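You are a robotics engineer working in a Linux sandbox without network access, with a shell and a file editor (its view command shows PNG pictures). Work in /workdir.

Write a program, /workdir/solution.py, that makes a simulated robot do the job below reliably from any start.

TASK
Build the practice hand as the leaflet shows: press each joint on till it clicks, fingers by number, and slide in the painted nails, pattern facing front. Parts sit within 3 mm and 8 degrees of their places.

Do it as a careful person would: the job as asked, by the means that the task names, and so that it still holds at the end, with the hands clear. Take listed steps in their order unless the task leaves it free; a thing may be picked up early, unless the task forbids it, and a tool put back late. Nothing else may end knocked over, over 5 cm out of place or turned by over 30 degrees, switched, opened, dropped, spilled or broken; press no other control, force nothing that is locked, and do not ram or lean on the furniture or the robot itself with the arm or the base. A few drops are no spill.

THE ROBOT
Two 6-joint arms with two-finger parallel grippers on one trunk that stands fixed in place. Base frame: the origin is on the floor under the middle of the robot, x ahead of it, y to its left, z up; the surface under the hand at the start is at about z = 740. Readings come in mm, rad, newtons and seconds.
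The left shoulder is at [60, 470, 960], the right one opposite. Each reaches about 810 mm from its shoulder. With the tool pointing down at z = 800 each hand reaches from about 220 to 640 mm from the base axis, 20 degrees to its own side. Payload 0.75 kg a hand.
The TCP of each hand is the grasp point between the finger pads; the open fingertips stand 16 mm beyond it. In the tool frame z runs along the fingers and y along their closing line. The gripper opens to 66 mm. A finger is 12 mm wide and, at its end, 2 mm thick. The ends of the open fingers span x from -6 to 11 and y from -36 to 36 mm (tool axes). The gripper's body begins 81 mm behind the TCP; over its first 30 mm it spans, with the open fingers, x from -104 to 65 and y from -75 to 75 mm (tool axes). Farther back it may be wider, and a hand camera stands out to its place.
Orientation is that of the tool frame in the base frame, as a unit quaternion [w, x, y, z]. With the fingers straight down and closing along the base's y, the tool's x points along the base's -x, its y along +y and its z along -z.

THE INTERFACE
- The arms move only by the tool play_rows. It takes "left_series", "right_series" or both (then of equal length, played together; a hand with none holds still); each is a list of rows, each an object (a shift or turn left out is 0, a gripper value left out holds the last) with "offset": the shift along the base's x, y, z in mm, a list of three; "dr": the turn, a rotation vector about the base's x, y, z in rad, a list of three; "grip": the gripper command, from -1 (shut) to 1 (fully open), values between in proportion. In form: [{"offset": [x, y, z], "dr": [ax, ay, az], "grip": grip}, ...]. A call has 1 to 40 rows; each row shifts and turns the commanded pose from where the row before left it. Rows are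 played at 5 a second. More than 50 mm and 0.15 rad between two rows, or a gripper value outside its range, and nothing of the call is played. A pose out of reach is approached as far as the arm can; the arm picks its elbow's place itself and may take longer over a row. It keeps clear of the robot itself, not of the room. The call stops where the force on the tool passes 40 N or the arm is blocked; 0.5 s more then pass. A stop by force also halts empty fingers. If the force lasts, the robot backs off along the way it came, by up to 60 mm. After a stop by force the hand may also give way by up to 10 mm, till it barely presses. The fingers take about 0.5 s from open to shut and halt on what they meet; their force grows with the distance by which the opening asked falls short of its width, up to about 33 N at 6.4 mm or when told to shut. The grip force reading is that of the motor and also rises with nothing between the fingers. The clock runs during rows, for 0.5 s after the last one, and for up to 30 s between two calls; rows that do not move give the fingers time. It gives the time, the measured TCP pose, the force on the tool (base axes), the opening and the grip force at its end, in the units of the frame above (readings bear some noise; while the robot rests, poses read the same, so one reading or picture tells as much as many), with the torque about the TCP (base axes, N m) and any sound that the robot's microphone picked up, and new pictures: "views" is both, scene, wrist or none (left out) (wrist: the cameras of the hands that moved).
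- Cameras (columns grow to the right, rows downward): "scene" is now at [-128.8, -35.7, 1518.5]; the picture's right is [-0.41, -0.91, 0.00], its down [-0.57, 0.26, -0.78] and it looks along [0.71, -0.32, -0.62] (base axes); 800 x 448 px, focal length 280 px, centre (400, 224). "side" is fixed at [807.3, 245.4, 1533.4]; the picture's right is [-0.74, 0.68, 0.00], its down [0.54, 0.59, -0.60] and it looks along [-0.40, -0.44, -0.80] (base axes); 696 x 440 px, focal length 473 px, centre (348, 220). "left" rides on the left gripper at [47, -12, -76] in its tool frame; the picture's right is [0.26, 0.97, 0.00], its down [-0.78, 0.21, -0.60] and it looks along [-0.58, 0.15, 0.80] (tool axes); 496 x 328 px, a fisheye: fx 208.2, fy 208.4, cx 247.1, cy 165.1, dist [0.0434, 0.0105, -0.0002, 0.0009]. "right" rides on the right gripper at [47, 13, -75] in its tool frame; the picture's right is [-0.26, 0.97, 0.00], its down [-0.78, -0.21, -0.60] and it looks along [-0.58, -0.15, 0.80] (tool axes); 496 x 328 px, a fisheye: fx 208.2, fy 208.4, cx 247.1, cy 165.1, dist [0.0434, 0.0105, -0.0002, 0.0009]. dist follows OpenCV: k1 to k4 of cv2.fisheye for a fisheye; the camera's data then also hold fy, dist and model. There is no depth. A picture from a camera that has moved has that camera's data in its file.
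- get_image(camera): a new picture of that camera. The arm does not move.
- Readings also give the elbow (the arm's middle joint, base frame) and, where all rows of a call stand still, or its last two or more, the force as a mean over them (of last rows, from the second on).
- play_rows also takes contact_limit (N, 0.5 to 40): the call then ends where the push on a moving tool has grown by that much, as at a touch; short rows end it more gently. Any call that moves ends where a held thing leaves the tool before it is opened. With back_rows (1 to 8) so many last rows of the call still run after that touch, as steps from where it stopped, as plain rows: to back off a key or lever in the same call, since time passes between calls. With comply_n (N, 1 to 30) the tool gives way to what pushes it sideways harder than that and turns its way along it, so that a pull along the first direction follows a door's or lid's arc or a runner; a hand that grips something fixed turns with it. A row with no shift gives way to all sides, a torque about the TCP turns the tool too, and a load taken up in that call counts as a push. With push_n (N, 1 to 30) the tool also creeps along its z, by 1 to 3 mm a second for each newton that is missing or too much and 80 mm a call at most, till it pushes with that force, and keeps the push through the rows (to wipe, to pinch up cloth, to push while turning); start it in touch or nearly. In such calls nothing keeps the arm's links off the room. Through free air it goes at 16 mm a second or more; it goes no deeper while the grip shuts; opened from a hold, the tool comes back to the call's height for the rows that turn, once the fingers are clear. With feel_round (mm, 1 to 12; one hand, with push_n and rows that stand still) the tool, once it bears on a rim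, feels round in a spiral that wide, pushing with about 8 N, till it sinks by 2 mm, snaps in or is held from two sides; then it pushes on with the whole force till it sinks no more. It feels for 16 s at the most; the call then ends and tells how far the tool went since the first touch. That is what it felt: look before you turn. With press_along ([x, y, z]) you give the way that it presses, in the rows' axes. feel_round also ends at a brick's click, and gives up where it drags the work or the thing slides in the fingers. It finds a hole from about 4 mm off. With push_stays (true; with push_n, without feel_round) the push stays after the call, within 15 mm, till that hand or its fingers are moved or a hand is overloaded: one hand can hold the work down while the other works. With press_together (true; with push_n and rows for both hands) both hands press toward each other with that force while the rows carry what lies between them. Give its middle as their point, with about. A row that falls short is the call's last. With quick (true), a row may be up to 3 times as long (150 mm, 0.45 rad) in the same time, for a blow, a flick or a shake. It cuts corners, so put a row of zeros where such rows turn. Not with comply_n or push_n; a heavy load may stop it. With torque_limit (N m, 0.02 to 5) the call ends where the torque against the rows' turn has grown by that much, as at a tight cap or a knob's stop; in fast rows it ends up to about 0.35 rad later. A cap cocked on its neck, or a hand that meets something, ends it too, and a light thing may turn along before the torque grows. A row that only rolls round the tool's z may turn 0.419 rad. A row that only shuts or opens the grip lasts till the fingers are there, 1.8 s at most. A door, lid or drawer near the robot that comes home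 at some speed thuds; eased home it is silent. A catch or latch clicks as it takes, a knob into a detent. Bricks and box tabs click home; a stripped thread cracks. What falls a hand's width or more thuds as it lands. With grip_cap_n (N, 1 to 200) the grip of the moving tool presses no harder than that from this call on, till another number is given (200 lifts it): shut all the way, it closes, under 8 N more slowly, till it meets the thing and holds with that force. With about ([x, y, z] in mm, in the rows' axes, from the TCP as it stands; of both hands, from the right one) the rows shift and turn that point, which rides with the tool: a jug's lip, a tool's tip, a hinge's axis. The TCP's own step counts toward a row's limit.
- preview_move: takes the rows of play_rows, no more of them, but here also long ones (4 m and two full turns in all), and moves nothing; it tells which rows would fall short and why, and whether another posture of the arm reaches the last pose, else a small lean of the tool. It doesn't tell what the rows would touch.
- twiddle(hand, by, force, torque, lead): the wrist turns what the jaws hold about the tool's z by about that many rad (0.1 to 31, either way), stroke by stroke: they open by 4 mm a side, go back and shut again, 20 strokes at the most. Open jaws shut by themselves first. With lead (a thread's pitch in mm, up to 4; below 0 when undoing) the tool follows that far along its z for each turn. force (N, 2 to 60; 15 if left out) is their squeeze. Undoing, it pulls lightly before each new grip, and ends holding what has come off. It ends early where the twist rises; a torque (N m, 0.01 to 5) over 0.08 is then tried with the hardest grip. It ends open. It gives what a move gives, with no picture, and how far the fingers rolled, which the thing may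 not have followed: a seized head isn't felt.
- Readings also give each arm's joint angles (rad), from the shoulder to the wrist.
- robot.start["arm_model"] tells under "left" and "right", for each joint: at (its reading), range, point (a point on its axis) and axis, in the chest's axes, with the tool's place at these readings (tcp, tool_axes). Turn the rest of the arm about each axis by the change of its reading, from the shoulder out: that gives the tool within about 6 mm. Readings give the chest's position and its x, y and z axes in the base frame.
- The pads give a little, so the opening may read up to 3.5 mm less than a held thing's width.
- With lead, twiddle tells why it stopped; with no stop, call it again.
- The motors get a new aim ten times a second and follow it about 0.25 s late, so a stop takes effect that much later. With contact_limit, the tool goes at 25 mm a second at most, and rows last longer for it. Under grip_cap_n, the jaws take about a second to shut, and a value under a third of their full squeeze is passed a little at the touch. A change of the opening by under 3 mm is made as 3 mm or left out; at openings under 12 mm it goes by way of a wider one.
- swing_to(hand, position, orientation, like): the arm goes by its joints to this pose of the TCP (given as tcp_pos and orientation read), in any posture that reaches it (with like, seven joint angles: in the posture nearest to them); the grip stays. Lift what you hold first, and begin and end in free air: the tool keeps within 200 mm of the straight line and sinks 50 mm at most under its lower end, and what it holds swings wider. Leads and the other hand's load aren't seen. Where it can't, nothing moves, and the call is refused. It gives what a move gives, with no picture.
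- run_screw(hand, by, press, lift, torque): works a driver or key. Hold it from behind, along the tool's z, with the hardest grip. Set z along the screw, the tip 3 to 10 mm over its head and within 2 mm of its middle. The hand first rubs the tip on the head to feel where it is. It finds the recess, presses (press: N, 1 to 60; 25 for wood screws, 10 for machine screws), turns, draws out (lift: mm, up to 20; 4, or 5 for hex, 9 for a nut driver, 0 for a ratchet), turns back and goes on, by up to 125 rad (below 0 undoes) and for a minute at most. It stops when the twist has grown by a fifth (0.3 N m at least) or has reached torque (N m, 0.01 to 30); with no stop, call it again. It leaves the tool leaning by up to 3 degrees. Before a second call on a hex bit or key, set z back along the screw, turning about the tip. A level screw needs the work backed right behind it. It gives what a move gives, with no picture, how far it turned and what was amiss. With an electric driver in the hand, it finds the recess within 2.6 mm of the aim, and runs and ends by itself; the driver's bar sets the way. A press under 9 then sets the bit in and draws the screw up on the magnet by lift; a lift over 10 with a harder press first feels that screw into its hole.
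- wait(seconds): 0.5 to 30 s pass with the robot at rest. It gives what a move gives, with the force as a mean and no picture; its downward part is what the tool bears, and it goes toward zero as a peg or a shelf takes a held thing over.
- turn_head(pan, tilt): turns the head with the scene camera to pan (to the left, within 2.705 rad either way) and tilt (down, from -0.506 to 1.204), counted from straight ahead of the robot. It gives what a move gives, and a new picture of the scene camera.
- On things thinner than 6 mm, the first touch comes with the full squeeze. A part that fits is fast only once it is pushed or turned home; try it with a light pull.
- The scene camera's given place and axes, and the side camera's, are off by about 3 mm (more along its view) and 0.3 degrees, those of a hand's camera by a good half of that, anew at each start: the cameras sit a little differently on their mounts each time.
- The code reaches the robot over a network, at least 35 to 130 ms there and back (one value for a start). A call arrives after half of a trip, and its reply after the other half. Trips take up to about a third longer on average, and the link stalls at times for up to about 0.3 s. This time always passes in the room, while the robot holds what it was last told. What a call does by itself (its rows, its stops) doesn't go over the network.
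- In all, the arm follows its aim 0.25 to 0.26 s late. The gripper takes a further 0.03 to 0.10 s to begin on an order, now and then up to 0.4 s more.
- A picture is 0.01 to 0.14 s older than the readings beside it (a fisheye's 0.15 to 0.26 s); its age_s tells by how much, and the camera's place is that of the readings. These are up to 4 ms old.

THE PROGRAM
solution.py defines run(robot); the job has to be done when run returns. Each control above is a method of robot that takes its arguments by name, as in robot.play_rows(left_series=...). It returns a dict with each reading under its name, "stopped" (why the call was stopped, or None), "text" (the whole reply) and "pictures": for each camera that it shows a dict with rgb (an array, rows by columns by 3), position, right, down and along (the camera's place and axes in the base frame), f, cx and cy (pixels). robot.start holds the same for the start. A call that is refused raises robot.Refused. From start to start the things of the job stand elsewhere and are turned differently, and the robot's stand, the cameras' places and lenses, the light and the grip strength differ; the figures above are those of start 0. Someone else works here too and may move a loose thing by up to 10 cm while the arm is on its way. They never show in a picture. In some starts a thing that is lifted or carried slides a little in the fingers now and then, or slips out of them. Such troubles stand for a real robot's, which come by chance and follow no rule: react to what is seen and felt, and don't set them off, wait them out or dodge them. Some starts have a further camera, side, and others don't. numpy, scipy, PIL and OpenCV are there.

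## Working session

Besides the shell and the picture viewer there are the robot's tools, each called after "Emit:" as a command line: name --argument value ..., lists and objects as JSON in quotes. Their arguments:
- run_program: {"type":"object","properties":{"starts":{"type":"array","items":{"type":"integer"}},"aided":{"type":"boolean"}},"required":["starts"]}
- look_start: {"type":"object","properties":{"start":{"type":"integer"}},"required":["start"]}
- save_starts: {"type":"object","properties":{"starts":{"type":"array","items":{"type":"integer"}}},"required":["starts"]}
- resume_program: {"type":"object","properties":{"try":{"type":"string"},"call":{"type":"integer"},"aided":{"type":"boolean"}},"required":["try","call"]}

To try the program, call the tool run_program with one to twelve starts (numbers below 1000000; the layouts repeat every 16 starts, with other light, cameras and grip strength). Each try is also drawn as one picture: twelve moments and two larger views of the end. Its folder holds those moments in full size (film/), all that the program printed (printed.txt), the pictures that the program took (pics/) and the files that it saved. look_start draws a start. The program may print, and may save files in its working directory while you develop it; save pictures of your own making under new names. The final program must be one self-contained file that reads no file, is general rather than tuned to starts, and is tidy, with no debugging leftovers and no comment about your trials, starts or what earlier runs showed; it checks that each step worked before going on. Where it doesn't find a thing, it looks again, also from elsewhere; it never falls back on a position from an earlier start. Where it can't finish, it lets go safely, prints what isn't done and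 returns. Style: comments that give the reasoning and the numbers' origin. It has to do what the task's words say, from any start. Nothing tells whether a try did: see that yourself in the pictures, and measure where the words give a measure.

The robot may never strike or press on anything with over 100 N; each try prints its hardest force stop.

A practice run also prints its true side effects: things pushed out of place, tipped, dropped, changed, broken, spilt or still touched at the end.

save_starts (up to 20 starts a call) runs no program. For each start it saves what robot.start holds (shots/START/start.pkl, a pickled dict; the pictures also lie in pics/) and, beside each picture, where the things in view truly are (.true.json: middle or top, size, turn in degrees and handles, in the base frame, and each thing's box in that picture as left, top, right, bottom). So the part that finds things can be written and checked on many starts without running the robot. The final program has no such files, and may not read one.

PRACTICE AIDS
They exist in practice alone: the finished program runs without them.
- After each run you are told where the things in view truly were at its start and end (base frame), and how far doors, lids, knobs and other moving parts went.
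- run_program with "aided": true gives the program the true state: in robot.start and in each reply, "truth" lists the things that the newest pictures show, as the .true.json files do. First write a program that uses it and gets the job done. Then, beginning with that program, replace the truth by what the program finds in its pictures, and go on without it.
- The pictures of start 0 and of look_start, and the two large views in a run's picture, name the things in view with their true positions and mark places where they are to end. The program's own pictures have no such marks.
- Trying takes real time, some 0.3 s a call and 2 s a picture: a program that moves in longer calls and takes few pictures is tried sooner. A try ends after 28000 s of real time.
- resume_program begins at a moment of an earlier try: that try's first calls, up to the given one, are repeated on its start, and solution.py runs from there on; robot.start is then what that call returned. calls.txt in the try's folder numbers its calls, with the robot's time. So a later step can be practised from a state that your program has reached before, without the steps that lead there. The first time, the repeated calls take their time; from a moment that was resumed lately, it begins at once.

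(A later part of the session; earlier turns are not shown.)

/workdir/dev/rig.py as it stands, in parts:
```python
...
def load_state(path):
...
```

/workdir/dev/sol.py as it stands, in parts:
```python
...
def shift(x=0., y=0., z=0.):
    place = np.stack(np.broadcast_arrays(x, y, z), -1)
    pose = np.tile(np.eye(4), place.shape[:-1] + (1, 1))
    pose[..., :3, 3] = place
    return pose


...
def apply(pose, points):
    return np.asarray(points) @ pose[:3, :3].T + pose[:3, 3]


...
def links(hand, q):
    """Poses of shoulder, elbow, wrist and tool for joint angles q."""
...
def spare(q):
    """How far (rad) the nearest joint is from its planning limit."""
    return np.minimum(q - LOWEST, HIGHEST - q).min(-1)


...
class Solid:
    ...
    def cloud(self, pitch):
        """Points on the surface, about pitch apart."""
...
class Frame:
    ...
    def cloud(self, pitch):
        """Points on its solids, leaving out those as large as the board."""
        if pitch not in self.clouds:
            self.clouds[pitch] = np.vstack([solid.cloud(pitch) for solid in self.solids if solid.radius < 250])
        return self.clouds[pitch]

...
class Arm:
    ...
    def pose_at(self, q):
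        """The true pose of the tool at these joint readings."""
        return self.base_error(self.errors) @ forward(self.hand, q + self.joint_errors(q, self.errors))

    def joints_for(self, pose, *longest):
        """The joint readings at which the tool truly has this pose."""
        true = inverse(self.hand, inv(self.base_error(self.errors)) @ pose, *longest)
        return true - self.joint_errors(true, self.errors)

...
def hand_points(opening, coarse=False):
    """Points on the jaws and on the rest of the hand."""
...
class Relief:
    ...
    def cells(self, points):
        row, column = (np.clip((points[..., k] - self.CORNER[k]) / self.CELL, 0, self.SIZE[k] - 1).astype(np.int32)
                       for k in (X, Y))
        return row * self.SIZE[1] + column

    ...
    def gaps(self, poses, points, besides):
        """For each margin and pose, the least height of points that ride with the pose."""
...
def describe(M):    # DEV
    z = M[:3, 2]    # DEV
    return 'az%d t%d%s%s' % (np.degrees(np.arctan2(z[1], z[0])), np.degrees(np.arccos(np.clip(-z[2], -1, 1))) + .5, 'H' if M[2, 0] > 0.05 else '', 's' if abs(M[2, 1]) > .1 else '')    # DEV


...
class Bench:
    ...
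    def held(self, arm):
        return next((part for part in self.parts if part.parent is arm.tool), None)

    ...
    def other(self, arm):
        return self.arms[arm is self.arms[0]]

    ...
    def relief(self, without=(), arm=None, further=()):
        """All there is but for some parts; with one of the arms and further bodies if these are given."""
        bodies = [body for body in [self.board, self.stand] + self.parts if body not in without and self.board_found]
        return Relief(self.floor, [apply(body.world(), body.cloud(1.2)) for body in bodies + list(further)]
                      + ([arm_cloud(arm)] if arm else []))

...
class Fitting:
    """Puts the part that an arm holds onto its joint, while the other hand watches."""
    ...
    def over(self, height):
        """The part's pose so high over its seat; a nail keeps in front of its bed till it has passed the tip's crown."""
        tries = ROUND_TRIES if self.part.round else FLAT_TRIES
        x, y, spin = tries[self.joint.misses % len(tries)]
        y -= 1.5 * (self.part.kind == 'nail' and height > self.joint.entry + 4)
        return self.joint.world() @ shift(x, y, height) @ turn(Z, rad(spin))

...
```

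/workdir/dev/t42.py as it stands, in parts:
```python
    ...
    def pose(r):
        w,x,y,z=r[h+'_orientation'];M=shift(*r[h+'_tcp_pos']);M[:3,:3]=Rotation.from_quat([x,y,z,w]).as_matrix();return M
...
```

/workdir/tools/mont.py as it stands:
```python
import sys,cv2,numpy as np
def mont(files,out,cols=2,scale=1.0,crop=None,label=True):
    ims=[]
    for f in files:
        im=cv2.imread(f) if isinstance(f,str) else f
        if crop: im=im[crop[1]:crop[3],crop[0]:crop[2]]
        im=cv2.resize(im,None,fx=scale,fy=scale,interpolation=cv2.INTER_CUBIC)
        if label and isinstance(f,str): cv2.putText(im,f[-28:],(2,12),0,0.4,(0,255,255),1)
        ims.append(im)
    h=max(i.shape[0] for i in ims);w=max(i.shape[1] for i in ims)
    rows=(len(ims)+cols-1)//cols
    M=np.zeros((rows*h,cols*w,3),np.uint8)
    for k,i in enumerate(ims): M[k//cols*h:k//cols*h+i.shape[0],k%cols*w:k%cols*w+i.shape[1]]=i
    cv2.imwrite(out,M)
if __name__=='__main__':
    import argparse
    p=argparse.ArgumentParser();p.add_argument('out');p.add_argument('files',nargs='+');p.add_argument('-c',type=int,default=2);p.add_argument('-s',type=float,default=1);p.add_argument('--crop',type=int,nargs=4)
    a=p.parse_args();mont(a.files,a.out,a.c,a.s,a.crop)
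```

```bash
cd /workdir; cat src/k_job.py; cat dev/rig.py; cat dev/build.py; cat dev/n.sh
```

```text
# ---------------------------------------------------------------- the job

class Job(Hands):
    def __init__(self, robot):
        super().__init__(robot)
        # The leaflet's steps in their order. Seats and entries are measured on the parts.
        cuff = Joint('cuff', 0, self.stand, shift(z=18), 42)
        palm = Joint('palm', 0, self.stand, shift(z=40), 20)
        fingers = {n: Joint('finger', n, palm, shift(*PALM_SEAT[n]), PEG_HEIGHT) for n in COLOUR}
        # The tips go on from the lowest to the highest, so that none is in the jaws' way.
        rising = sorted(COLOUR, key=lambda n: PALM_SEAT[n][Z] + FINGER_LENGTH[n])
        tips = {n: Joint('tip', n, fingers[n], shift(z=FINGER_LENGTH[n]), PEG_HEIGHT) for n in rising}
        # Only the right hand reaches the rack, and the farther pockets are at the end of its reach.
        # So a nail may change hands in a nearer one, and the nearest is filled last.
        nails = [Joint('nail', n, tips[n], POCKET, 10) for n in (1, 2, 4, 3, 5)]
        self.joints = [cuff, palm, *fingers.values(), *tips.values(), *nails]
        self.undone = []
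        self.stations = [Joint('nail', n, tips[n], POCKET, 10, False) for n in COLOUR] + [
            Joint('nail', 0, self.board, shift(*slot) @ turn(Z, half), 10, False) for slot in RACK_SLOTS for half in (0, np.pi)]

    def plan(self, part, joint, due=True):
        relief = self.relief([part])
        spots = shift(*np.transpose(SPOTS), TABLE)
        spots = spots[relief.gaps(spots, UP[None], [40])[0] > 0][:6]
        ways = part.rests()[1:] if part.kind == 'nail' else part.rests()[:3 if part.round else 1]
        rests = np.reshape([spot @ turn(Z, yaw) @ way for spot in spots for yaw in rad(AROUND) for way in ways], (-1, 4, 4))
        rests = rests[relief.gaps(rests, part.cloud(8), [15])[0] > -2]
        if part.kind == 'nail':    # it is only laid down if it has been lying
            fallen = part.grasp['pinch'][0] if self.holder(part) else part.lying()
            taken = [joint.world()] + [other.world() for other in self.parts if other.kind == 'nail' and other is not part]
            rests = np.array([station.world() for station in self.stations if station.base() and all(
                norm((station.world() - pose)[:3, 3]) > 12 for pose in taken)] + list(rests if fallen else ()))
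        return Plan(self.arms, part, joint.world(), rests, relief, due)

    def joint_for(self, part):
        """Where a part belongs; for a tip that hasn't been felt yet, the last finger."""
        joints = [joint for joint in self.joints if joint.takes(part) and not joint.part]
        return next((joint for joint in joints if joint.number == part.made_for), joints[-1])

    def likeliest(self, joint):
        """The loose part for a joint; the tips' holders are in the order of the fingers."""
        def doubts(part):
            off = norm((apply(self.board.pose, HOLDERS[5:]) - part.middle())[:, :2], axis=1)
            number = part.made_for or (off.argmin() + 1) * (off.min() < 4)
            return (part.refused.count(joint.number), number not in (0, joint.number), number != joint.number,
                    off[joint.number - 1])

        return min(filter(joint.takes, self.loose()), key=doubts, default=None)

    def carry(self, part, joint, due=True):
        """Takes a part to its joint, by way of the table if it needs another grasp; unless it is due, only so far."""
        for _ in range(5):
            plan = self.plan(part, joint, due)
            if not self.holder(part):
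                self.pick(part, plan)
            arm = self.holder(part)
            place = plan.destination(arm, part.grasp)
            if place is None:
                self.let_go(part, arm)
                raise Trouble('the %s was in the jaws the wrong way' % part.name)
            if place is plan.seat:
                if Fitting(self, part, arm, joint).carry_out():
                    return
                return self.carry(part, self.joint_for(part), False)
            if part.kind == 'nail' and place[Z, Z] > 0.7:
                Fitting(self, part, arm, min(self.stations, key=lambda station: norm(station.world() - place))).carry_out()
            else:
                self.put_down(part, arm, place)
            if not due:
                return

    def free(self, part):
        """Moves aside the neighbour that keeps the jaws from a part, if there is one."""
        cost = tightness(self.arms, part, self.relief([part]))
        for other in sorted(self.loose(), key=lambda other: norm(other.middle() - part.middle())):
            if cost > 4 and other is not part and other.kind != 'nail' and norm(other.middle() - part.middle()) < 130:
                eased = tightness(self.arms, part, self.relief([part, other]))
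                if eased + tightness(self.arms, other, self.relief([other])) < cost - 2:
                    note('blocker', other.name, cost, eased)    # DEV
                    return self.carry(other, self.joint_for(other), False)

    def fetch_early(self):
        """Puts in front the parts that the hand would have grown over by the time they are due."""
        for part in self.loose():
            if part.round and norm((part.middle() - self.stand.world()[:3, 3])[:2]) < 170 and not part.fetched:
                earlier = self.joints[:self.joints.index(self.joint_for(part))]
                built = [Frame(joint.world(), None, shapes_of(joint.kind, joint.number)) for joint in earlier]
                gone = [other for other in self.loose() if any(joint.takes(other) for joint in earlier)]
                later = tightness(self.arms, part, self.relief([part] + gone, further=built))
                if later > 2.5 and tightness(self.arms, part, self.relief([part] + gone)) < later - 1:
                    note('early', part.name, later)    # DEV
                    self.free(part)
                    self.carry(part, self.joint_for(part), False)
                    part.fetched = True

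    def advance(self, joint):
        """One try at putting on the next part."""
        held = [part for part in self.parts if self.holder(part)]
        for part in held:
            due = joint.takes(part) and part.made_for in (0, joint.number)
            self.carry(part, joint if due else self.joint_for(part), due)
        if held:
            return
        if any(part.last_seen is not None for part in self.missing) or not any(map(joint.takes, self.loose())):
            self.search()
        if joint.kind in ('cuff', 'finger'):
            self.fetch_early()
        part = self.likeliest(joint)
        if not part:
            raise Trouble('the %s was not found' % joint.name)
        self.free(part)
        self.carry(part, joint)

    def recover(self):
        """After trouble, whatever has left the jaws is missing; a grasp that keeps giving trouble is given up."""
        for arm in self.arms:
            part = self.held(arm)
            arm.grip(0) if part else arm.play(STILL)
            if part:
                part.troubles += 1
                if not grips(arm, part, part.grasp):
                    self.lose(part)
                elif part.troubles > 4:
                    self.let_go(part, arm)

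    def attempt(self, step, *arguments):
        """Takes a step; tells if it went without trouble."""
        try:
            step(*arguments)
            return True
        except (Trouble, self.robot.Refused) as trouble:
            print('Trouble:', trouble)
            note('TROUBLE', str(trouble))    # DEV
            return False

    def build(self):
        """Puts on what isn't on yet. A nail that can't be put in doesn't hold up the others."""
        for joint in self.joints:
            for _ in range(12):
                if joint.part:
                    break
                self.checkpoint(joint)    # DEV
                if not self.attempt(self.advance, joint):
                    self.attempt(self.recover)
            if not joint.part and joint.kind != 'nail':
                raise Trouble('the %s could not be put on' % joint.name)

    def inspect(self):
        """Looks the hand over from the front with both cameras; returns the joints that aren't as they should be."""
        point = apply(self.stand.world(), (-15, 0, 170))
        sights = [self.sight_of(arm, point, -35, 45, 0, 190) for arm in self.arms]
        sights = [sight for sight in sights if sight]
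        for sight in sights:
            sight.bodies = sight.fixtures + self.parts
        return [joint for joint in self.joints if not joint.part or not self.confirm(joint, sights)]

    def work(self):
        self.survey()
        for _ in range(3):
            self.build()
            self.undone = self.inspect()
            if all(joint.part for joint in self.joints):
                break

    def finish(self):
        """Lets go of whatever is still held, and takes the hands out of the way."""
        for arm in self.arms:
            if self.held(arm):
                self.attempt(self.let_go, self.held(arm), arm)
        for arm in self.arms:
            any(self.attempt(self.park, arm) for _ in range(3))
        undone = [joint.name for joint in self.joints if not joint.part or joint in self.undone]
        print('Not done: ' + ', '.join(undone) if undone else 'The hand is built.')


def run(robot):
    job = Job(robot)
    job.attempt(job.work)
    job.finish()
from dbg import *
import sol,traceback
KIND={'cuff':'cuff','palm':'palm','fingertip':'tip','finger':'finger','thumb':'finger','nail':'nail'}
def fmt(t):
    if isinstance(t,str): return t
    return str(np.round(np.array(t,float)*([1,1,1,57.3,57.3,57.3] if np.size(t)==6 else 1),1))
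def log(*things):
    with open('notes.txt','a') as f: f.write('[%d] '%R[0].n+' '.join(fmt(t) for t in things if not (isinstance(t,str) and not t))+'\n')
R=[None];sol.note=log
class Quiet(Spy):
    def __getattr__(s,k):
        if k.startswith('__'): raise AttributeError(k)
        def f(**kw):
            r=getattr(s._r,k)(**kw);s.n+=1
            ex=[l[:170] for l in r['text'].split('\n') if l and not l.startswith(('left_','right_','time_s','chest','head','left joints','right joints','truth','stops so far','pictures','taken'))]
            if ex or r.get('stopped'): log('TEXT',str(ex),str(r.get('stopped'))[:40])
            if r.get('truth'): s.truth=r['truth']
            with open('calls.pkl','ab') as g: pickle.dump((s.n,k,kw,{a:b for a,b in r.items() if a not in('pictures','text')}),g)
            return r
        return f
def bname(s,b): return getattr(b,'name','board' if b is s.board else 'stand' if b is s.stand else 'jaw%d'%(1 if b.solids[0].middle[1]>0 else -1))
class Rig(Job):
    def view(s,arm):
        v=super().view(arm);v.file='pics/%03d_%s.png'%(s.robot.n,arm.hand);return v
    def trace(s,tag,V,fitted):
        with open('trace.pkl','ab') as f:
            pickle.dump((s.robot.n,tag,[(getattr(v,'file',None),v.frame.world(),[(bname(s,b),b.world(),b in fitted) for b in v.bodies]) for v in V]),f)
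    def seen(s,arm,view,fit,before):
        V=view if isinstance(view,list) else [view];s.trace('look',V,fit.bodies)
        log('   look',arm.hand[0],' '.join('%s %d/%d'%(bname(s,b).replace(' ','')[:7],h,t) for b,h,t in zip(fit.bodies,fit.hits,fit.tried) if t>5),step_between(before,arm.tool.pose),'stand',untwist(s.stand.pose)[[0,1,5]]*[1,1,57.3])
    def located(s,views,part,fits,fit,before):
        s.trace('locate',views,[part])
        log('   locate',part.name,'%d/%d'%(fit.hits.sum(),fit.tried.sum()),'' if fit.share()>=FOUND else 'FAILED',untwist(inv(before)@part.pose),str([int(f[0]) for f in fits]) if fits[1:] else '')
    def checkpoint(s,joint):
        r=s.robot;s.call=r.n;log('=====',joint.name,'t=%d'%s.arms[0].reply['time_s'])
        bodies=s.parts+s.missing;G=[p.grasps for p in bodies];f=s.floor
        for a in s.arms+[s]: a.robot=None
        for p in bodies: p.grasps=None;p.clouds={}
        s.floor=None;s.board.clouds={};s.stand.clouds={}
        pickle.dump(s,open('s%04d.pkl'%r.n,'wb'));s.floor=f
        for a in s.arms+[s]: a.robot=r
        for p,g in zip(bodies,G): p.grasps=g
def told(s,spot,J): log('   spot',spot,', '.join('%s %d %.2f'%(p.name,m,sh) for m,sh,M,p in J[:3]))
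Search.told=told
def load_state(path):
    s=pickle.load(open('/workdir/runs/'+path,'rb'))
    for p in s.parts+s.missing:
        q=Part(p.kind,p.number);p.grasps,p.shapes,p.solids,p.length=q.grasps,q.shapes,q.solids,q.length
        for k,v in vars(q).items(): vars(p).setdefault(k,v)
        if vars(p).pop('fixed',False): p.home=p.pose
    for j in s.joints+s.stations: vars(j).setdefault('misses',0)
    vars(s).setdefault('undone',[])
    for p in s.parts+s.missing:
        if p.grasp is not None and 'pinch' not in p.grasp.dtype.names:
            g=np.zeros(1,GRASP)
            for k in p.grasp.dtype.names: g[k]=p.grasp[k]
            p.grasp=g
    for a in s.arms:
        vars(a).setdefault('squeeze',200)
        if 'casts' in vars(a): a.tints=a.casts
    for a in s.arms:
        for f in [a.tool,a.camera]+a.jaws+[s.board,s.stand]: vars(f).setdefault('home',None)
    s.lay_floor();return s
def resume(robot,path):
    robot=R[0]=Quiet(robot);s=load_state(path);robot.n=s.call
    for a in s.arms+[s]: a.robot=robot
    for a in s.arms: a.take(robot.start)
    return s
def go(robot,path=None,until=None,most=4):
    t=time.time()
    if path: job=resume(robot,path)
    else: R[0]=Quiet(robot);job=Rig(R[0])
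    class Done(Exception): pass
    cp=Rig.checkpoint;count={}
    def checkpoint(s,j):
        cp(s,j);count[j.name]=count.get(j.name,0)+1
        if j.name==until or count[j.name]>most: raise Done
    Rig.checkpoint=checkpoint
    try:
        if path: job.survey=lambda:None;Rig.survey=lambda s:None;del job.survey
        job.attempt(job.work);job.finish()
    except Done: print('stopped early')
    except Exception: print(traceback.format_exc()[-900:])
    print('calls',R[0].n,'real %d s'%(time.time()-t),'cpu %d'%time.process_time())
def dropping(numbers):
    "opens the jaws part way along the first carry of these nails"
    todo=dict(numbers)
    def go_(s,arm,pose,at_least=0.):
        p=s.held(arm)
        if p and p.kind=='nail' and p.number in todo:
            u=todo.pop(p.number);up,across=way_to(arm,pose,s.relief([p],s.other(arm)),apply(p.pose,p.cloud(4)),at_least)
            Q=np.array([arm.q]+up+across);run=np.r_[0,np.cumsum(norm(np.diff(Q,axis=0),axis=1))];k=np.searchsorted(run,u*run[-1])
            arm.follow(list(Q[1:k])+[np.array([np.interp(u*run[-1],run,c) for c in Q.T])]);arm.grip(30);log('DROPPED',p.name,p.middle());raise Stopped('dropped on purpose')
        return Job.go(s,arm,pose,at_least)
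    Rig.go=go_
import glob,sys
def source(): return ''.join(open(f).read() for f in sorted(glob.glob('/workdir/src/[a-z]_*.py')))
if __name__=='__main__':
    open('/workdir/dev/sol.py','w').write(source())
#!/bin/bash
# n.sh run from to [all]
awk -v a=$2 -v b=$3 -F'[][]' '$2>=a && $2<=b' /workdir/runs/$1/notes.txt | { if [ -z "$4" ]; then grep -v "^\[[0-9]*\]    \(look\|spot\|locate\)" ; else cat; fi; } | sed 's/  */ /g; s/\[ /[/g; s/ \]/]/g' | cut -c1-190
```

```bash
cd /workdir; ls runs | tail -30; cat dev/t80.py; python dev/t80.py 045_start24 050_start21 050_start22 2>&1 | tail -50
```

```text
030_start4
031_start4
032_start4
033_start4
034_start4
035_start4
036_start14
036_start2
036_start6
036_start7
037_start3
037_start4
038_start3
038_start4
039_start17
039_start20
040_start20
041_start17
041_start20
042_start17
043_start20
044_start20
045_start23
045_start24
046_start24
047_start24
048_start24
049_start24
050_start21
050_start22
import re,sys
for run in sys.argv[1:]:
    hs=[];name=''
    for l in open('/workdir/runs/'+run+'/notes.txt'):
        l=re.sub(r'\[ +','[',l);w=l.replace(']',' ').replace('[',' ').split()
        if len(w)<2: continue
        if w[1]=='=====': name=' '.join(w[2:-1])
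        if w[1]=='check': hs=['chk%s'%w[7]];to=[]
        if w[1]=='to' and hs: hs.append('%s/%d'%(w[5],float(w[-1])))
        if w[1]=='bear': hs.append('%dN:%s'%(float(w[2]),w[5]))
        if w[1] in('on','held','again') and name[:3] in('tip','fin'): print(run[:3],w[0],name,w[1],' '.join(hs[:1]+[h for h in hs[1:] if 'N' not in h][-4:]+[h for h in hs if 'N' in h]));hs=[]
045 331 finger 1 on chk-0.1 2.1/4 2.1/6 2.1/8 2.1/10 6N:2. 12N:1.7 18N:1.5 24N:1.5 29N:0.5
045 374 finger 2 on chk-0.2 2./4 2./6 1.9/8 1.9/10 6N:2.1 12N:2. 18N:0.9
045 418 finger 3 on chk0.1 1.2/3 1.2/5 1.2/7 1.2/9 6N:1.5 12N:1.3 18N:1.2 24N:0.1
045 461 finger 4 on chk1.2 2.1/4 2.1/6 2.1/8 2./10 6N:1.9 12N:1.7 18N:1.
045 502 finger 5 on chk-1.8 1.8/3 1.8/5 1.8/7 1.8/9 6N:1.8 12N:1.7 18N:1.6 24N:1.4 29N:0.4
045 569 tip 1 held 
045 661 tip 1 on chk1.6 7.7/0 7.4/2 6.5/6 6.2/12 6N:6.2 12N:6.2 18N:5. 24N:4.4 29N:3.6 33N:-0.5
045 717 tip 5 on chk-1.4 7.1/2 4.7/4 4.2/8 0.9/9
045 762 tip 2 on chk-0.6 7.5/1 6.9/3 6.7/6 6.3/13 6N:6.4 12N:6.1 18N:4.4 24N:3.6 29N:-0.8
045 870 tip 4 on chk-0.3 8.2/3 7.2/4 6.7/6 6.4/12 6N:6.3 12N:6.2 18N:5.2 24N:4.7 29N:-0.1
045 936 tip 3 on chk-0.2 7.5/5 7.4/7 6.7/6 6.2/12 6N:6.2 12N:6.1 18N:4.8 24N:3.8 29N:-0.1
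050 233 finger 1 on chk0.2 9.1/1 7.4/1 7.2/6 6.8/13 6N:1.8 12N:1.7 18N:1.4 24N:0.9 29N:-0.1
050 285 finger 2 on chk0.2 2.1/4 2.2/6 2.1/8 2.1/10 6N:2. 12N:1.7 18N:1.
050 325 finger 3 on chk0.6 2.1/4 2./6 1.9/8 1.9/10 6N:1.8 12N:0.8
050 388 finger 4 on chk0.2 8./0 7.4/1 7.3/6 7.2/13 6N:1.8 12N:1.6 18N:0.4
050 461 finger 5 again chk-0.5 7.9/0 7.1/1 6.7/6 6.2/12 6N:1.5 12N:1.3 18N:1. 24N:1.1 29N:1. 33N:1.1 37N:0.5
050 470 finger 5 on 12N:1.5 12N:1.5 24N:1.6
050 520 tip 1 held 
050 614 tip 1 held chk3.5 8.6/4 7.9/5 7.9/7 7.9/9
050 653 tip 1 again chk0.5 7.5/6 7.3/8 6.7/6 6.5/13 6N:6.6 12N:6.4 18N:6.1 24N:5.9 29N:-1.3 33N:-12.8 37N:-13.1
050 659 tip 1 on 12N:3. 12N:3. 24N:-0.1
050 739 tip 5 on chk-0.5 7.7/2 7.3/4 6.4/6 5.3/11 6N:5.5 12N:5.4 18N:4.5 24N:0.6
050 827 tip 2 on chk3.2 8.4/0 7.5/1 6.6/6 6./12 6N:5.8 12N:4.5 18N:0.2
050 932 tip 4 held chk2.9 8.1/4 8.1/6 7.7/8 7.6/10
050 954 tip 4 held chk0.1 8.1/4 8./6 7.8/8 7.2/9
050 963 tip 4 on 6N:6.8 6N:6.8 12N:6.4 18N:6.3 24N:6.2 29N:3.7 33N:-1.5
050 1003 tip 3 on chk0.5 7.5/2 6.5/3 6.3/6 6.1/12 6N:5.9 12N:0.4
050 234 finger 1 on chk-2.2 1.7/3 1.6/5 1.6/7 1.6/9 6N:1.6 12N:1.2 18N:1.1 24N:1. 29N:0.8 33N:1. 37N:-0.1
050 271 finger 2 on chk-1.3 4.8/4 1.9/6 1.8/8 1.8/10 6N:1.7 12N:1.2 18N:0.
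050 314 finger 3 on chk-2.5 2.1/4 1.8/6 1.8/8 1.9/10 6N:1.7 12N:1.3 18N:0.2
050 353 finger 4 on chk-0.7 1.4/3 1.4/5 1.3/7 1.3/9 6N:1.3 12N:0.2
050 397 finger 5 on chk0.3 1.6/4 1.6/6 1.5/8 1.6/10 6N:1.4 12N:1.1 18N:-0.1
050 448 tip 1 held 
050 548 tip 1 on chk0.5 8.2/1 7.3/2 6.6/6 5.4/11 6N:5.2 12N:5.2 18N:4.4 24N:0.8
050 638 tip 5 on chk0.4 7.6/6 7.4/8 7./6 6./12 6N:5.9 12N:5.9 18N:4.7 24N:4. 29N:-0.9
050 764 tip 2 held chk1.5 11.8/4 11.8/6 11.7/8 11.2/9
050 790 tip 2 held chk-0.9 11.1/3 11./5 10.6/7 10.5/9
050 875 tip 2 on chk1.7 7.9/4 7.4/5 6.7/6 6.5/12 6N:6.3 12N:6.2 18N:4.9 24N:4. 29N:-0.3
050 919 tip 4 on chk2.2 7.9/1 7.2/3 6.8/6 6.1/12 6N:6. 12N:5.6 18N:4.2 24N:3.8 29N:-0.4
050 981 tip 3 on chk0.4 7.7/3 6.9/4 6.3/6 5./11 6N:4.7 12N:4.5 18N:-0.3
```

```bash
cd /workdir; dev/n.sh 050_start22 670 765; ls runs/050_start22/*.pkl | tr '\n' ' '; cat dev/t84.py; cat dev/dbg.py | head -60
```

```text
[671] found tip [399.9 -156.7 748.] lying
[671] tip [399.9 -156.7 748.] right 4.1 az-8 t38H [0. 6.5 23.5]
[681] gripped 18.2 [-0.7 1.2 -0.2 3.4 -2.5 0.1] [-1.6 -3.1 2.2]
[683] in hand [0.7 -0.2 0.2 -2.8 -0.7 -2.9]
[688] put [1.6 0.8 1. 0.6 -0.9 -0.6] [0.7 -0.9 4.1] at [390. -160. 757.6] az86 t51
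[690] tip [390. -160. 757.6] right 1.5 az0 t45 [1.1 -0. 20.]
[698] gripped 16.8 [0.4 3.2 0.4 -0.5 -0.1 0.1] [-1.7 -1.8 2.5]
[700] in hand [0.7 -0.1 -0.3 -0. -1.5 0.2]
[701] TEXT ['right hand out of reach, approached as far as the arm can: row 24 (row 24: the arm is stretched; short by 8.0 mm and 0.052 rad)'] None
[701] TROUBLE the right hand was stopped: out of reach
[703] ===== tip 2 t=1424
[706] watch az-44 t48 160.0
[709] miss [-0.6 -2.9 -19.4 0.9 0.1 -2.1]
[709] TROUBLE the tip lies askew in the jaws
[711] ===== tip 2 t=1439
[717] put [1.2 0.2 -0.3 -0. -0.1 -0.2] [1. 2.7 1.5] at [390. -160. 757.6] az-47 t43
[719] tip [390. -160. 757.6] right 1.1 az-45 t45 [1.1 -0. 20.]
[726] gripped 16.8 [-1.1 -2.1 -0.8 0.7 -0.3 -0.2] [-0.9 0.1 1.7]
[728] in hand [0.8 0.4 -1.2 0.8 -1.5 -1.4]
[729] TEXT ['right hand out of reach, approached as far as the arm can: row 23 (row 23: the arm is stretched; short by 10.0 mm and 0.07 rad)'] None
[729] TROUBLE the right hand was stopped: out of reach
[731] ===== tip 2 t=1485
[734] watch az-59 t60 140.0
[737] miss [2.1 -1.2 6.1 1.3 -1.5 0.1]
[740] miss [-0.6 0.5 -0.9 0.2 -0.4 -1.4]
[751] to 16.9 [0.4 1.3 20.8] [5. 3.7 2.] owed 3.9
[752] to 17.8 [0.4 0.1 16.7] [11.1 7.1 -0.6] owed 2.8
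[753] to 14.5 [-0. 0.6 17.] [8.8 4.7 0.3] owed 5.3
[754] to 14.5 [0.1 0.2 13.9] [7.2 5.1 0.9] owed 4.7
[756] check [-0.3 0.2 0.7 -0.3 -0.2 1.5]
[757] to 11.8 [-0. -0.3 12.2] [11.9 7.4 0.5] owed 0.4
[758] to 10.2 [-0.1 0.2 11.8] [9.4 5.2 2.5] owed 2.1
[759] to 9.8 [-0.2 0.3 11.8] [7.8 4.2 1.5] owed 4.0
[760] to 9.8 [-0.2 0.2 11.8] [10.5 5.5 1.] owed 6.1
[761] to 9.8 [-0.3 0.2 11.7] [9.4 5.4 2.5] owed 8.0
[762] to 9.7 [-0.2 0.2 11.2] [9.2 6.1 4.6] owed 9.4
[764] held up [-0.3 -0.2 11.4] [0.2 -0.3 -0. -2.2 0.5 0.6]
runs/050_start22/calls.pkl runs/050_start22/s0036.pkl runs/050_start22/s0100.pkl runs/050_start22/s0163.pkl runs/050_start22/s0237.pkl runs/050_start22/s0274.pkl runs/050_start22/s0317.pkl runs/050_start22/s0356.pkl runs/050_start22/s0400.pkl runs/050_start22/s0458.pkl runs/050_start22/s0551.pkl runs/050_start22/s0641.pkl runs/050_start22/s0663.pkl runs/050_start22/s0703.pkl runs/050_start22/s0711.pkl runs/050_start22/s0731.pkl runs/050_start22/s0800.pkl runs/050_start22/s0878.pkl runs/050_start22/s0922.pkl runs/050_start22/s0984.pkl runs/050_start22/s0998.pkl runs/050_start22/s1062.pkl runs/050_start22/s1096.pkl runs/050_start22/s1115.pkl runs/050_start22/s1178.pkl runs/050_start22/s1254.pkl runs/050_start22/s1268.pkl runs/050_start22/s1282.pkl runs/050_start22/s1284.pkl runs/050_start22/s1286.pkl runs/050_start22/s1288.pkl runs/050_start22/s1290.pkl runs/050_start22/trace.pkl from off import *
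run,hand,a,b=sys.argv[1],sys.argv[2],int(sys.argv[3]),int(sys.argv[4]);last=None;cmd=None
for n,k,kw,r in stream(run+'/calls.pkl'):
    q=np.delete(r[hand+'_joint angles'],2)
    if a<=n<=b and hand+'_series' in kw and norm(q-last)>.003:
        W=links(hand,q)[2][:3,3];T=forward(hand,q)
        print(n,len(kw[hand+'_series']),q,'span %.0f'%norm(W-shoulder(hand)),T[:3,3].round(),describe(T))
    last=q
import sys,pickle,time,json,os,glob
sys.path.insert(0,'/workdir/dev');sys.path.insert(0,'/workdir/tools')
from sol import *
import sol
from mont import mont
np.set_printoptions(precision=2,suppress=True,linewidth=220)
class Spy:
    def __init__(s,robot): s._r=robot;s.start=robot.start;s.Refused=robot.Refused;s.n=0;s.log=[];s.truth=None;s.t=0
    def __getattr__(s,k):
        if k.startswith('__'): raise AttributeError(k)
        def f(**kw):
            t=time.time();r=getattr(s._r,k)(**kw);s.n+=1;s.t+=time.time()-t
            ex=[l for l in r['text'].split('\n') if l and not l.startswith(('left_','right_','time_s','chest','head','left joints','right joints','truth','stops so far'))]
            ex=[l[:110] for l in ex if not l.startswith('pictures')]
            if ex or r.get('stopped'): print(f'   [{s.n}] TEXT',ex)
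            if r.get('truth'): s.truth=r['truth']
            s.log.append((s.n,k,kw,{a:b for a,b in r.items() if a!='pictures'}));return r
        return f
def draw(view,bodies,scale=2,box=None,gap=3.):
    im=cv2.resize((255*(view.image[:,:,::-1]/255)**.8).astype(np.uint8),None,fx=scale,fy=scale,interpolation=cv2.INTER_CUBIC)
    S=view.outline(bodies,gap) if bodies else None
    if S:
        off,w=view.find_edges(S,2)
        for u,o,ww in zip(S['pixel'],off,w):
            col=(0,255,0) if abs(o)<.6 and ww>0 else (0,0,255) if ww>0 else (255,100,0)
            cv2.circle(im,tuple(np.round(((u+.5)*scale-.5)*4).astype(int)),3 if scale<4 else 5,col,-1,cv2.LINE_AA,2)
    if box is not None:
        p=int(200*scale);im=np.pad(im,((p,p),(p,p),(0,0)));b=[int(x*scale)+p for x in box];im=im[b[1]:b[3],b[0]:b[2]]
    return np.ascontiguousarray(im[::-1,::-1]) if view.fisheye is not None else im
def truth_of(start):
    th={}
    for f in glob.glob(f'/workdir/shots/{start%16}/pics/*.true.json'):
        for t in json.load(open(f))['things']: th[(t['name'],tuple(t['centre']))]=t
    return list(th.values())
def pic_file(path):
    p=json.load(open(path[:-4]+'.json'));p={k:(np.array(v) if isinstance(v,list) else v) for k,v in p.items()};p['rgb']=cv2.imread(path)[:,:,::-1].copy();return p
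```

```bash
cd /workdir; dev/n.sh 050_start22 985 1600 | grep -v "^\[[0-9]*\] \(to\|bear\|seat\|miss\|watch\|in hand\) " | cut -c1-170 | head -120
```

```text
[992] gripped 1.0 [-0.1 -0. -0.5 0.3 -0.9 -0.1] [0.8 0.1 2.]
[996] TEXT ['heard: thud'] None
[996] DROPPED nail 1 [592.6 -91.6 950.1]
[996] TROUBLE dropped on purpose
[998] ===== nail 1 t=1997
[1007] found nail 1 [587.7 -111.8 749.1] lying
[1013] examine 3.0 0.14 0.21 0.41 0.41
[1013] nail 1 [588. -111.4 749.6] right 12.6 az87 t25 [1.8 -17.6 19.]
[1034] gripped 37.4 [-1.5 -0.2 -0.7 -0.5 0.2 0.2] [-7.3 -4.8 1.4]
[1041] put [1. 0.4 0.6 -0.7 0.5 -0.3] [-5.2 -5.4 2.7] at [390. 40. 740.9] az76 t25 lying
[1043] nail 1 [390. 40. 740.9] left 4.2 az-15 t10H [0. -15.3 29.3]
[1059] gripped 0.0 [0.7 -0.8 1.5 0.7 0.2 -0.3] [-1.2 0.5 5.7]
[1060] TROUBLE the jaws missed the nail 1
[1062] ===== nail 1 t=2122
[1072] found nail 1 [393.9 39.2 740.9] lying
[1081] examine 4.0 0.23 0.39 0.44
[1081] nail 1 [393.9 39. 740.4] left 5.5 az-13 t18 [-0. -17.3 24.9]
[1094] TEXT ['stopped in row 4 (left hand): the held thing left the tool; the commanded pose is now the measured one'] stopped in row 4 (left hand): the held t
[1094] TROUBLE the left hand was stopped: stopped in row 4 (left hand): the held thing left the tool; the commanded pose is now the measured one
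[1096] ===== nail 1 t=2203
[1096] nail 1 [393.7 37.1 740.4] left 5.7 az-13 t10H [0. -15.3 29.3]
[1112] gripped 0.0 [1.8 0.2 2. -0.5 -0.6 0.6] [-1.3 2.6 3.3]
[1113] TROUBLE the jaws missed the nail 1
[1115] ===== nail 1 t=2241
[1125] found nail 1 [398.6 37.3 740.5] lying
[1134] examine 4.0 0.34 0.61 0.34 0.21
[1134] nail 1 [398.4 37.5 740.2] left 6.3 az-10 t32H [0. -14. 35.4]
[1149] gripped 12.9 [1.4 0.3 -0.1 -0.1 -0.7 0.7] [-3.3 2.8 7.5]
[1163] check [0.3 -1.3 1.8 0.8 0.2 -1.1]
[1174] on nail 1 [-2.1 -2.7 -14.2 0.2 -0.9 0.8]
[1178] confirm nail 1 1.0 [0. 0. 0. 0. 0. 0.]
[1178] ===== nail 2 t=2375
[1178] nail 2 [604.2 -314.6 769.] right 4.9 az90 t30 [2. -0. 42.4]
[1187] gripped 1.0 [-0.2 1. 0.3 0.4 -0.1 0.6] [-9. -2.3 1.9]
[1206] check [1.3 0.4 1.4 -1.9 1.4 0.1]
[1215] on nail [0.3 -0.1 1. 1.7 2. 0.4] meanwhile
[1218] nail 2 [604. -234.6 769.] right 1.4 az90 t52 [5.7 -0. 40.9]
[1226] gripped 1.0 [-0.6 -0.2 -1.5 0.2 -0.6 -0.6] [2. -0.5 0.5]
[1242] check [-0.6 -0.4 0.2 0.5 -0.2 -1.]
[1250] on nail 2 [0.7 0.1 -0.8 0.1 0.4 1.3]
[1254] confirm nail 2 1.0 [0.2 -0.5 -0.8 -2.1 0.3 -0.7]
[1254] ===== nail 4 t=2513
[1254] nail 4 [603.8 -154.6 769.] right 0.8 az90 t45 [4.6 -0. 41.5]
[1262] gripped 1.0 [-0.6 1.4 3. 0.2 -0.2 0.5] [-8.2 -2.4 4.]
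[1266] TEXT ['heard: thud'] None
[1266] DROPPED nail 4 [555.1 -62.5 1020.3]
[1266] TROUBLE dropped on purpose
[1268] ===== nail 4 t=2541
[1276] found nail 4 [636.2 -70.3 749.3] lying
[1280] examine 2.0 0.22 0.24 0.38 0.36
[1280] TROUBLE no grasp reaches the nail 4
[1282] ===== nail 4 t=2571
[1282] TROUBLE no grasp reaches the nail 4
[1284] ===== nail 4 t=2574
[1284] TROUBLE no grasp reaches the nail 4
[1286] ===== nail 4 t=2576
[1286] TROUBLE no grasp reaches the nail 4
[1288] ===== nail 4 t=2579
[1288] TROUBLE no grasp reaches the nail 4
[1290] ===== nail 4 t=2582
```

```bash
cd /workdir; dev/n.sh 050_start22 1149 1178 all | cut -c1-200; python dev/fin.py 050_start22 | head -40; cat dev/fin.py
```

```text
[1149] gripped 12.9 [1.4 0.3 -0.1 -0.1 -0.7 0.7] [-3.3 2.8 7.5]
[1151] look l board 51/51 stand 22/26 [-0.1 -0.1 0.4 0.1 -0.1 -0.] stand [-0. -0.8 1.]
[1151] locate nail 1 19/31 [0.3 1. 2.6 -0.5 1.6 -0.3]
[1151] in hand [-4. -1.2 -1.2 -0.6 -0.2 1.5]
[1153] look l board 26/26 palm 7/11 tip 50/52 tip 43/54 tip 53/57 finger1 15/15 finger2 39/58 tip 42/59 finger3 37/39 finger4 30/53 finger5 10/29 tip 50/63 [0.3 -0.2 -0.9 0.2 0. 0.1] stand [
[1154] watch az90 t72 260.0
[1156] look r board 40/40 palm 7/8 tip 9/9 tip 11/11 tip 9/9 finger2 7/19 tip 16/16 finger3 13/14 finger4 13/16 finger5 23/31 tip 6/7 [0.3 0.1 -1.3 0.1 -0.1 0.1] stand [-1. -0.6 0.9]
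[1157] locate nail 1 9/15 [0. -0. -0.4 -0.1 -0.3 0.1]
[1157] look l board 67/67 palm 19/22 tip 39/40 tip 41/44 tip 49/58 finger1 33/34 finger2 56/77 tip 61/70 finger3 61/74 finger4 54/70 finger5 43/72 tip 41/51 nail1 9/15 [0.7 -0.3 0.4 -0. 0.2 
[1157] miss [3. -0.8 0.6 0.1 -0. -0.6]
[1162] look r board 39/39 palm 7/7 tip 9/9 tip 12/13 tip 9/9 finger2 9/19 tip 17/17 finger3 13/14 finger4 15/16 finger5 25/31 tip 7/8 [-0. 0.2 0. 0. -0.2 0.] stand [-0.5 -0.7 0.9]
[1163] locate nail 1 0/20 FAILED [-0.1 0. 0.4 0. 0.1 -0.1]
[1163] look l board 66/66 palm 40/51 tip 22/23 tip 27/32 tip 48/60 finger1 43/43 finger2 61/82 tip 50/57 finger3 66/78 finger4 61/73 finger5 55/75 tip 36/49 nail1 0/19 [0.4 -0.4 0.1 0. -0. -
[1163] check [0.3 -1.3 1.8 0.8 0.2 -1.1]
[1164] to 11.7 [-0.2 -1. 12.8] [-4.2 7.1 1.1] owed 1.1
[1165] to 10.8 [-0.5 -0.2 10.8] [-5.2 7.1 0.9] owed 1.1
[1166] to 8.8 [-0.3 0.6 8.7] [-5.2 6.7 1.] owed 0.0
[1167] to 6.7 [0.3 0.9 8.7] [1.4 -1.2 1.8] owed 2.0
[1168] to 6.7 [-0.2 0.4 6.7] [1.4 -1.3 2.3] owed 2.0
[1169] to 2.7 [-0. -0.9 2.7] [1.2 -2.3 3.2] owed 0.0
[1170] to 0.0 [0. -0. -1.1] [-0.3 0.6 1.1] owed 0.0
[1171] seat [-3.7 -2. -11.7] [-3.8 5.3 0.3]
[1172] seat [-3.4 -1.8 -13.] [1.2 -3.6 4.8]
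[1173] seat [-3.1 -1.6 -13.1] [1.2 -3.5 6.1]
[1174] on nail 1 [-2.1 -2.7 -14.2 0.2 -0.9 0.8]
[1177] look r board 39/39 palm 8/8 tip 9/9 tip 11/11 tip 8/8 finger2 8/19 tip 17/17 finger3 13/14 finger4 13/16 finger5 27/32 tip 7/8 [-0.2 -0.1 -0.1 0. 0. 0.2] stand [-0.6 -0.9 1.]
[1178] look l board 27/27 palm 24/37 tip 10/10 tip 6/10 tip 42/54 finger1 39/39 finger2 51/63 tip 42/54 finger3 54/64 finger4 47/57 finger5 26/44 tip 18/28 [-0.1 0.1 0.3 0.1 -0. 0.] stand [-
[1178] locate nail 1 1/13 FAILED [0.1 0. 0.2 -0. 0.7 0.]
[1178] confirm nail 1 1.0 [0. 0. 0. 0. 0. 0.]
[1178] ===== nail 2 t=2375
[1178] nail 2 [604.2 -314.6 769.] right 4.9 az90 t30 [2. -0. 42.4]
"""last true poses of the kit in the stand's axes: fin.py run [call]"""
from off import *
def final(run,upto=1e9):
    last=[]
    for n,k,kw,r in stream(run+'/calls.pkl'):
        if n>upto: break
        for t in r.get('truth') or []:
            last=[u for u in last if not(u['name']==t['name'] and u['size']==t['size'] and (norm(np.subtract(u['centre'],t['centre']))<12 or t['name'].split()[-1] not in('fingertip','nail')))]+[dict(t,n=n)]
    return last
if __name__=='__main__':
    L=final(sys.argv[1],*map(int,sys.argv[2:]))
    for t in sorted(L,key=lambda t:(t['name'],-t['centre'][1])):
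        if t['n']>max(u['n'] for u in L)-30: print(t['name'],t['centre'],t['yaw'],t['tilt'],t['n'])Traceback (most recent call last):
  File "/workdir/dev/fin.py", line 11, in <module>
    L=final(sys.argv[1],*map(int,sys.argv[2:]))
  File "/workdir/dev/fin.py", line 8, in final
    last=[u for u in last if not(u['name']==t['name'] and u['size']==t['size'] and (norm(np.subtract(u['centre'],t['centre']))<12 or t['name'].split()[-1] not in('fingertip','nail')))]+[dict(t,n=n)]
                                                          ~^^^^^^^^
KeyError: 'size'
```

```bash
cd /workdir; cat dev/off.py
```

```text
"""offline access to a run's traces"""
from rig import *
class N: n=0
import collections;CASTS=collections.defaultdict(list)
R[0]=N;sol.note=lambda *a:print(*[fmt(t) for t in a]);Search.told=lambda s,spot,J:print('   spot',spot,', '.join('%s %d %.2f'%(p.name,m,sh) for m,sh,M,p in J[:3]))
def stream(path):
    out=[]
    with open('/workdir/runs/'+path,'rb') as f:
        while True:
            try: out.append(pickle.load(f))
            except EOFError: return out
def body(name,M):
    if name[:3]=='jaw': b=Frame(M,None,jaw_shapes(int(name[3:])))
    elif name in('board','stand'): b=Frame(M,None,{'board':board_shapes,'stand':stand_shapes}[name]())
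    else:
        k=name.split();b=Part(k[0],int(k[1]) if k[1:] else 0);b.pose=M
    b.name=name;return b
def views(run,entry):
    B=[body(n,M) for n,M,f in entry[2][0][2]];fitted=[b for b,(n,M,f) in zip(B,entry[2][0][2]) if f]
    V=[]
    for file,cam,_ in entry[2]:
        v=View(pic_file('/workdir/runs/%s/%s'%(run,picname(run,file))),Frame(cam),B,tints(run)[file[-6]=='h']);v.file=file;V.append(v)
    return V,fitted
@functools.lru_cache(None)
def tints(run):
    s=load_state(run+'/'+sorted(x for x in os.listdir('/workdir/runs/'+run) if x[0]=='s' and x.endswith('pkl'))[0]);return s.arms[1].tints,s.arms[0].tints
@functools.lru_cache(None)
def picmap(run):
    C=[n for n,k,kw,r in stream(run+'/calls.pkl') if kw.get('views') or k in('turn_head','get_image')]
    F=sorted((f for f in os.listdir('/workdir/runs/%s/pics'%run) if f.endswith('.png') and f[:4]!='000_'),key=lambda f:int(f.split('_')[0]))
    return dict(zip(C[::-1],F[::-1])) if len(C)<=len(F) else dict(zip(C,F))
def picname(run,file): return 'pics/'+picmap(run)[int(file.split('/')[1].split('_')[0])]
def sights(run,a,b):
    S=[]
    for e in stream(run+'/trace.pkl'):
        if a<=e[0]<=b and e[1]=='look' and len(e[2])==1:
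            (v,),_=views(run,e);S.append(Sight(v,v.bodies[:2],v.bodies[-4:],CASTS[v.file[-6:]]));S[-1].file=v.file
    return S
def show(run,calls,out='/workdir/v/a.png',tag=None,scale=2,cols=2,zoom=None,name=None):
    I=[]
    for e in stream(run+'/trace.pkl'):
        if e[0] in calls and tag in(None,e[1]):
            V,F=views(run,e)
            for v in V:
                if zoom:
                    near=lambda b:norm(b.pose[:3,3]-v.bodies[-4+2*('left' in V[-1].file)*0].pose[:3,3]);C=[b for b in v.bodies if b.name==name] or F[-1:];b=max(C,key=lambda b:b.pose[2,3]);u=v.pixels(apply(b.pose,[(0,0,8)]))[0];im=draw(v,F,scale,(u[0]-zoom,u[1]-zoom,u[0]+zoom,u[1]+zoom),2.)
                else: im=draw(v,F,scale)
                cv2.putText(im,'%d %s'%(e[0],e[1]),(2,12),0,.45,(0,255,255),1);I.append(im)
    mont(I,out,cols)
if __name__=='__main__':
    import argparse
    p=argparse.ArgumentParser();p.add_argument('run');p.add_argument('calls',type=int,nargs='+');p.add_argument('-t');p.add_argument('-n');p.add_argument('-s',type=float,default=1.5);p.add_argument('-c',type=int,default=2);p.add_argument('-z',type=int)
    a=p.parse_args();show(a.run,a.calls,tag=a.t,scale=a.s,cols=a.c,zoom=a.z,name=a.n)
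```

```bash
cd /workdir/dev; cat > t90.py <<'E'
from off import *
s=load_state(sys.argv[1]);arm=s.arms[0];part=s.held(arm);j=next(j for j in s.joints if not j.part)
F=Fitting(s,part,arm,j);pose=F.over(F.free+16)@inv(part.pose);print(pose[:3,3],describe(pose),j.name)
rel=s.relief([part],s.other(arm));load=apply(part.pose,part.cloud(4))
q=arm.joints_for(shift(z=np.arange(0,200,10.))@pose,594)
pts=np.vstack(hand_points(round(arm.width),True)+(load,))
print(np.c_[rel.gaps(links(arm.hand,q)[2],FOREARM_POINTS,[13])[0],rel.gaps(arm.pose_at(q),pts,[13])[0],rel.gaps(arm.pose_at(q),load,[13])[0],q[:,2],spare(q)])
P=apply(arm.pose_at(q[3]),pts);g=P[:,2]-rel.top(13)[rel.cells(P)];k=g.argmin();print(P[k],pts[k],g[k])
E
python t90.py 050_start22/s0703.pkl; python t90.py 050_start22/s0731.pkl
```

```text
[541.59  -6.37 969.89] az89 t43 tip 2
[[307.12  14.11  14.11   0.6    0.1 ]
 [314.3   23.31  23.31   0.6    0.1 ]
 [319.13  32.37  32.37   0.6    0.1 ]
 [323.89  41.32  41.32   0.6    0.1 ]
 [328.58  50.13  50.13   0.6    0.1 ]
 [333.2   58.81  58.81   0.6    0.1 ]
 [337.73  67.34  67.34   0.6    0.1 ]
 [342.19  75.74  75.74   0.6    0.1 ]
 [346.56  83.99  83.99   0.6    0.1 ]
 [350.86  95.76  95.76   0.6    0.1 ]
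 [355.07 108.99 108.99   0.6    0.1 ]
 [359.2  116.79 116.79   0.6    0.1 ]
 [363.25 131.59 176.98   0.6    0.1 ]
 [367.22 143.33 204.9    0.6    0.1 ]
 [371.1  150.66 241.78   0.6    0.1 ]
 [374.9  157.85 284.45   0.6    0.1 ]
 [378.61 165.48 314.16   0.6    0.1 ]
 [382.24 182.74 321.04   0.6    0.1 ]
 [385.8  199.6  327.76   0.6    0.1 ]
 [389.27 225.78 334.34   0.6    0.1 ]]
[539.58 -18.31 975.99] [18.13 -7.15 10.84] 41.31917312033056
[542.03  -6.8  969.37] az89 t44 tip 2
[[305.93  14.5   14.5    0.6    0.1 ]
 [313.53  23.74  23.74   0.6    0.1 ]
 [318.38  32.85  32.85   0.6    0.1 ]
 [323.16  41.84  41.84   0.6    0.1 ]
 [327.86  50.69  50.69   0.6    0.1 ]
 [332.49  59.4   59.4    0.6    0.1 ]
 [337.04  67.97  67.97   0.6    0.1 ]
 [341.52  76.39  76.39   0.6    0.1 ]
 [345.91  84.67  84.67   0.6    0.1 ]
 [350.22  92.8   92.8    0.6    0.1 ]
 [354.45 102.59 102.59   0.6    0.1 ]
 [358.6  116.69 117.59   0.6    0.1 ]
 [362.66 126.16 168.23   0.6    0.1 ]
 [366.64 140.86 187.79   0.6    0.1 ]
 [370.54 149.77 225.31   0.6    0.1 ]
 [374.35 156.98 261.15   0.6    0.1 ]
 [378.08 164.6  294.07   0.6    0.1 ]
 [381.73 182.29 321.95   0.6    0.1 ]
 [385.29 189.55 328.7    0.6    0.1 ]
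 [388.78 224.82 335.31   0.6    0.1 ]]
[540.34 -18.64 976.46] [17.93 -7.31  9.87] 41.835839315225826
```

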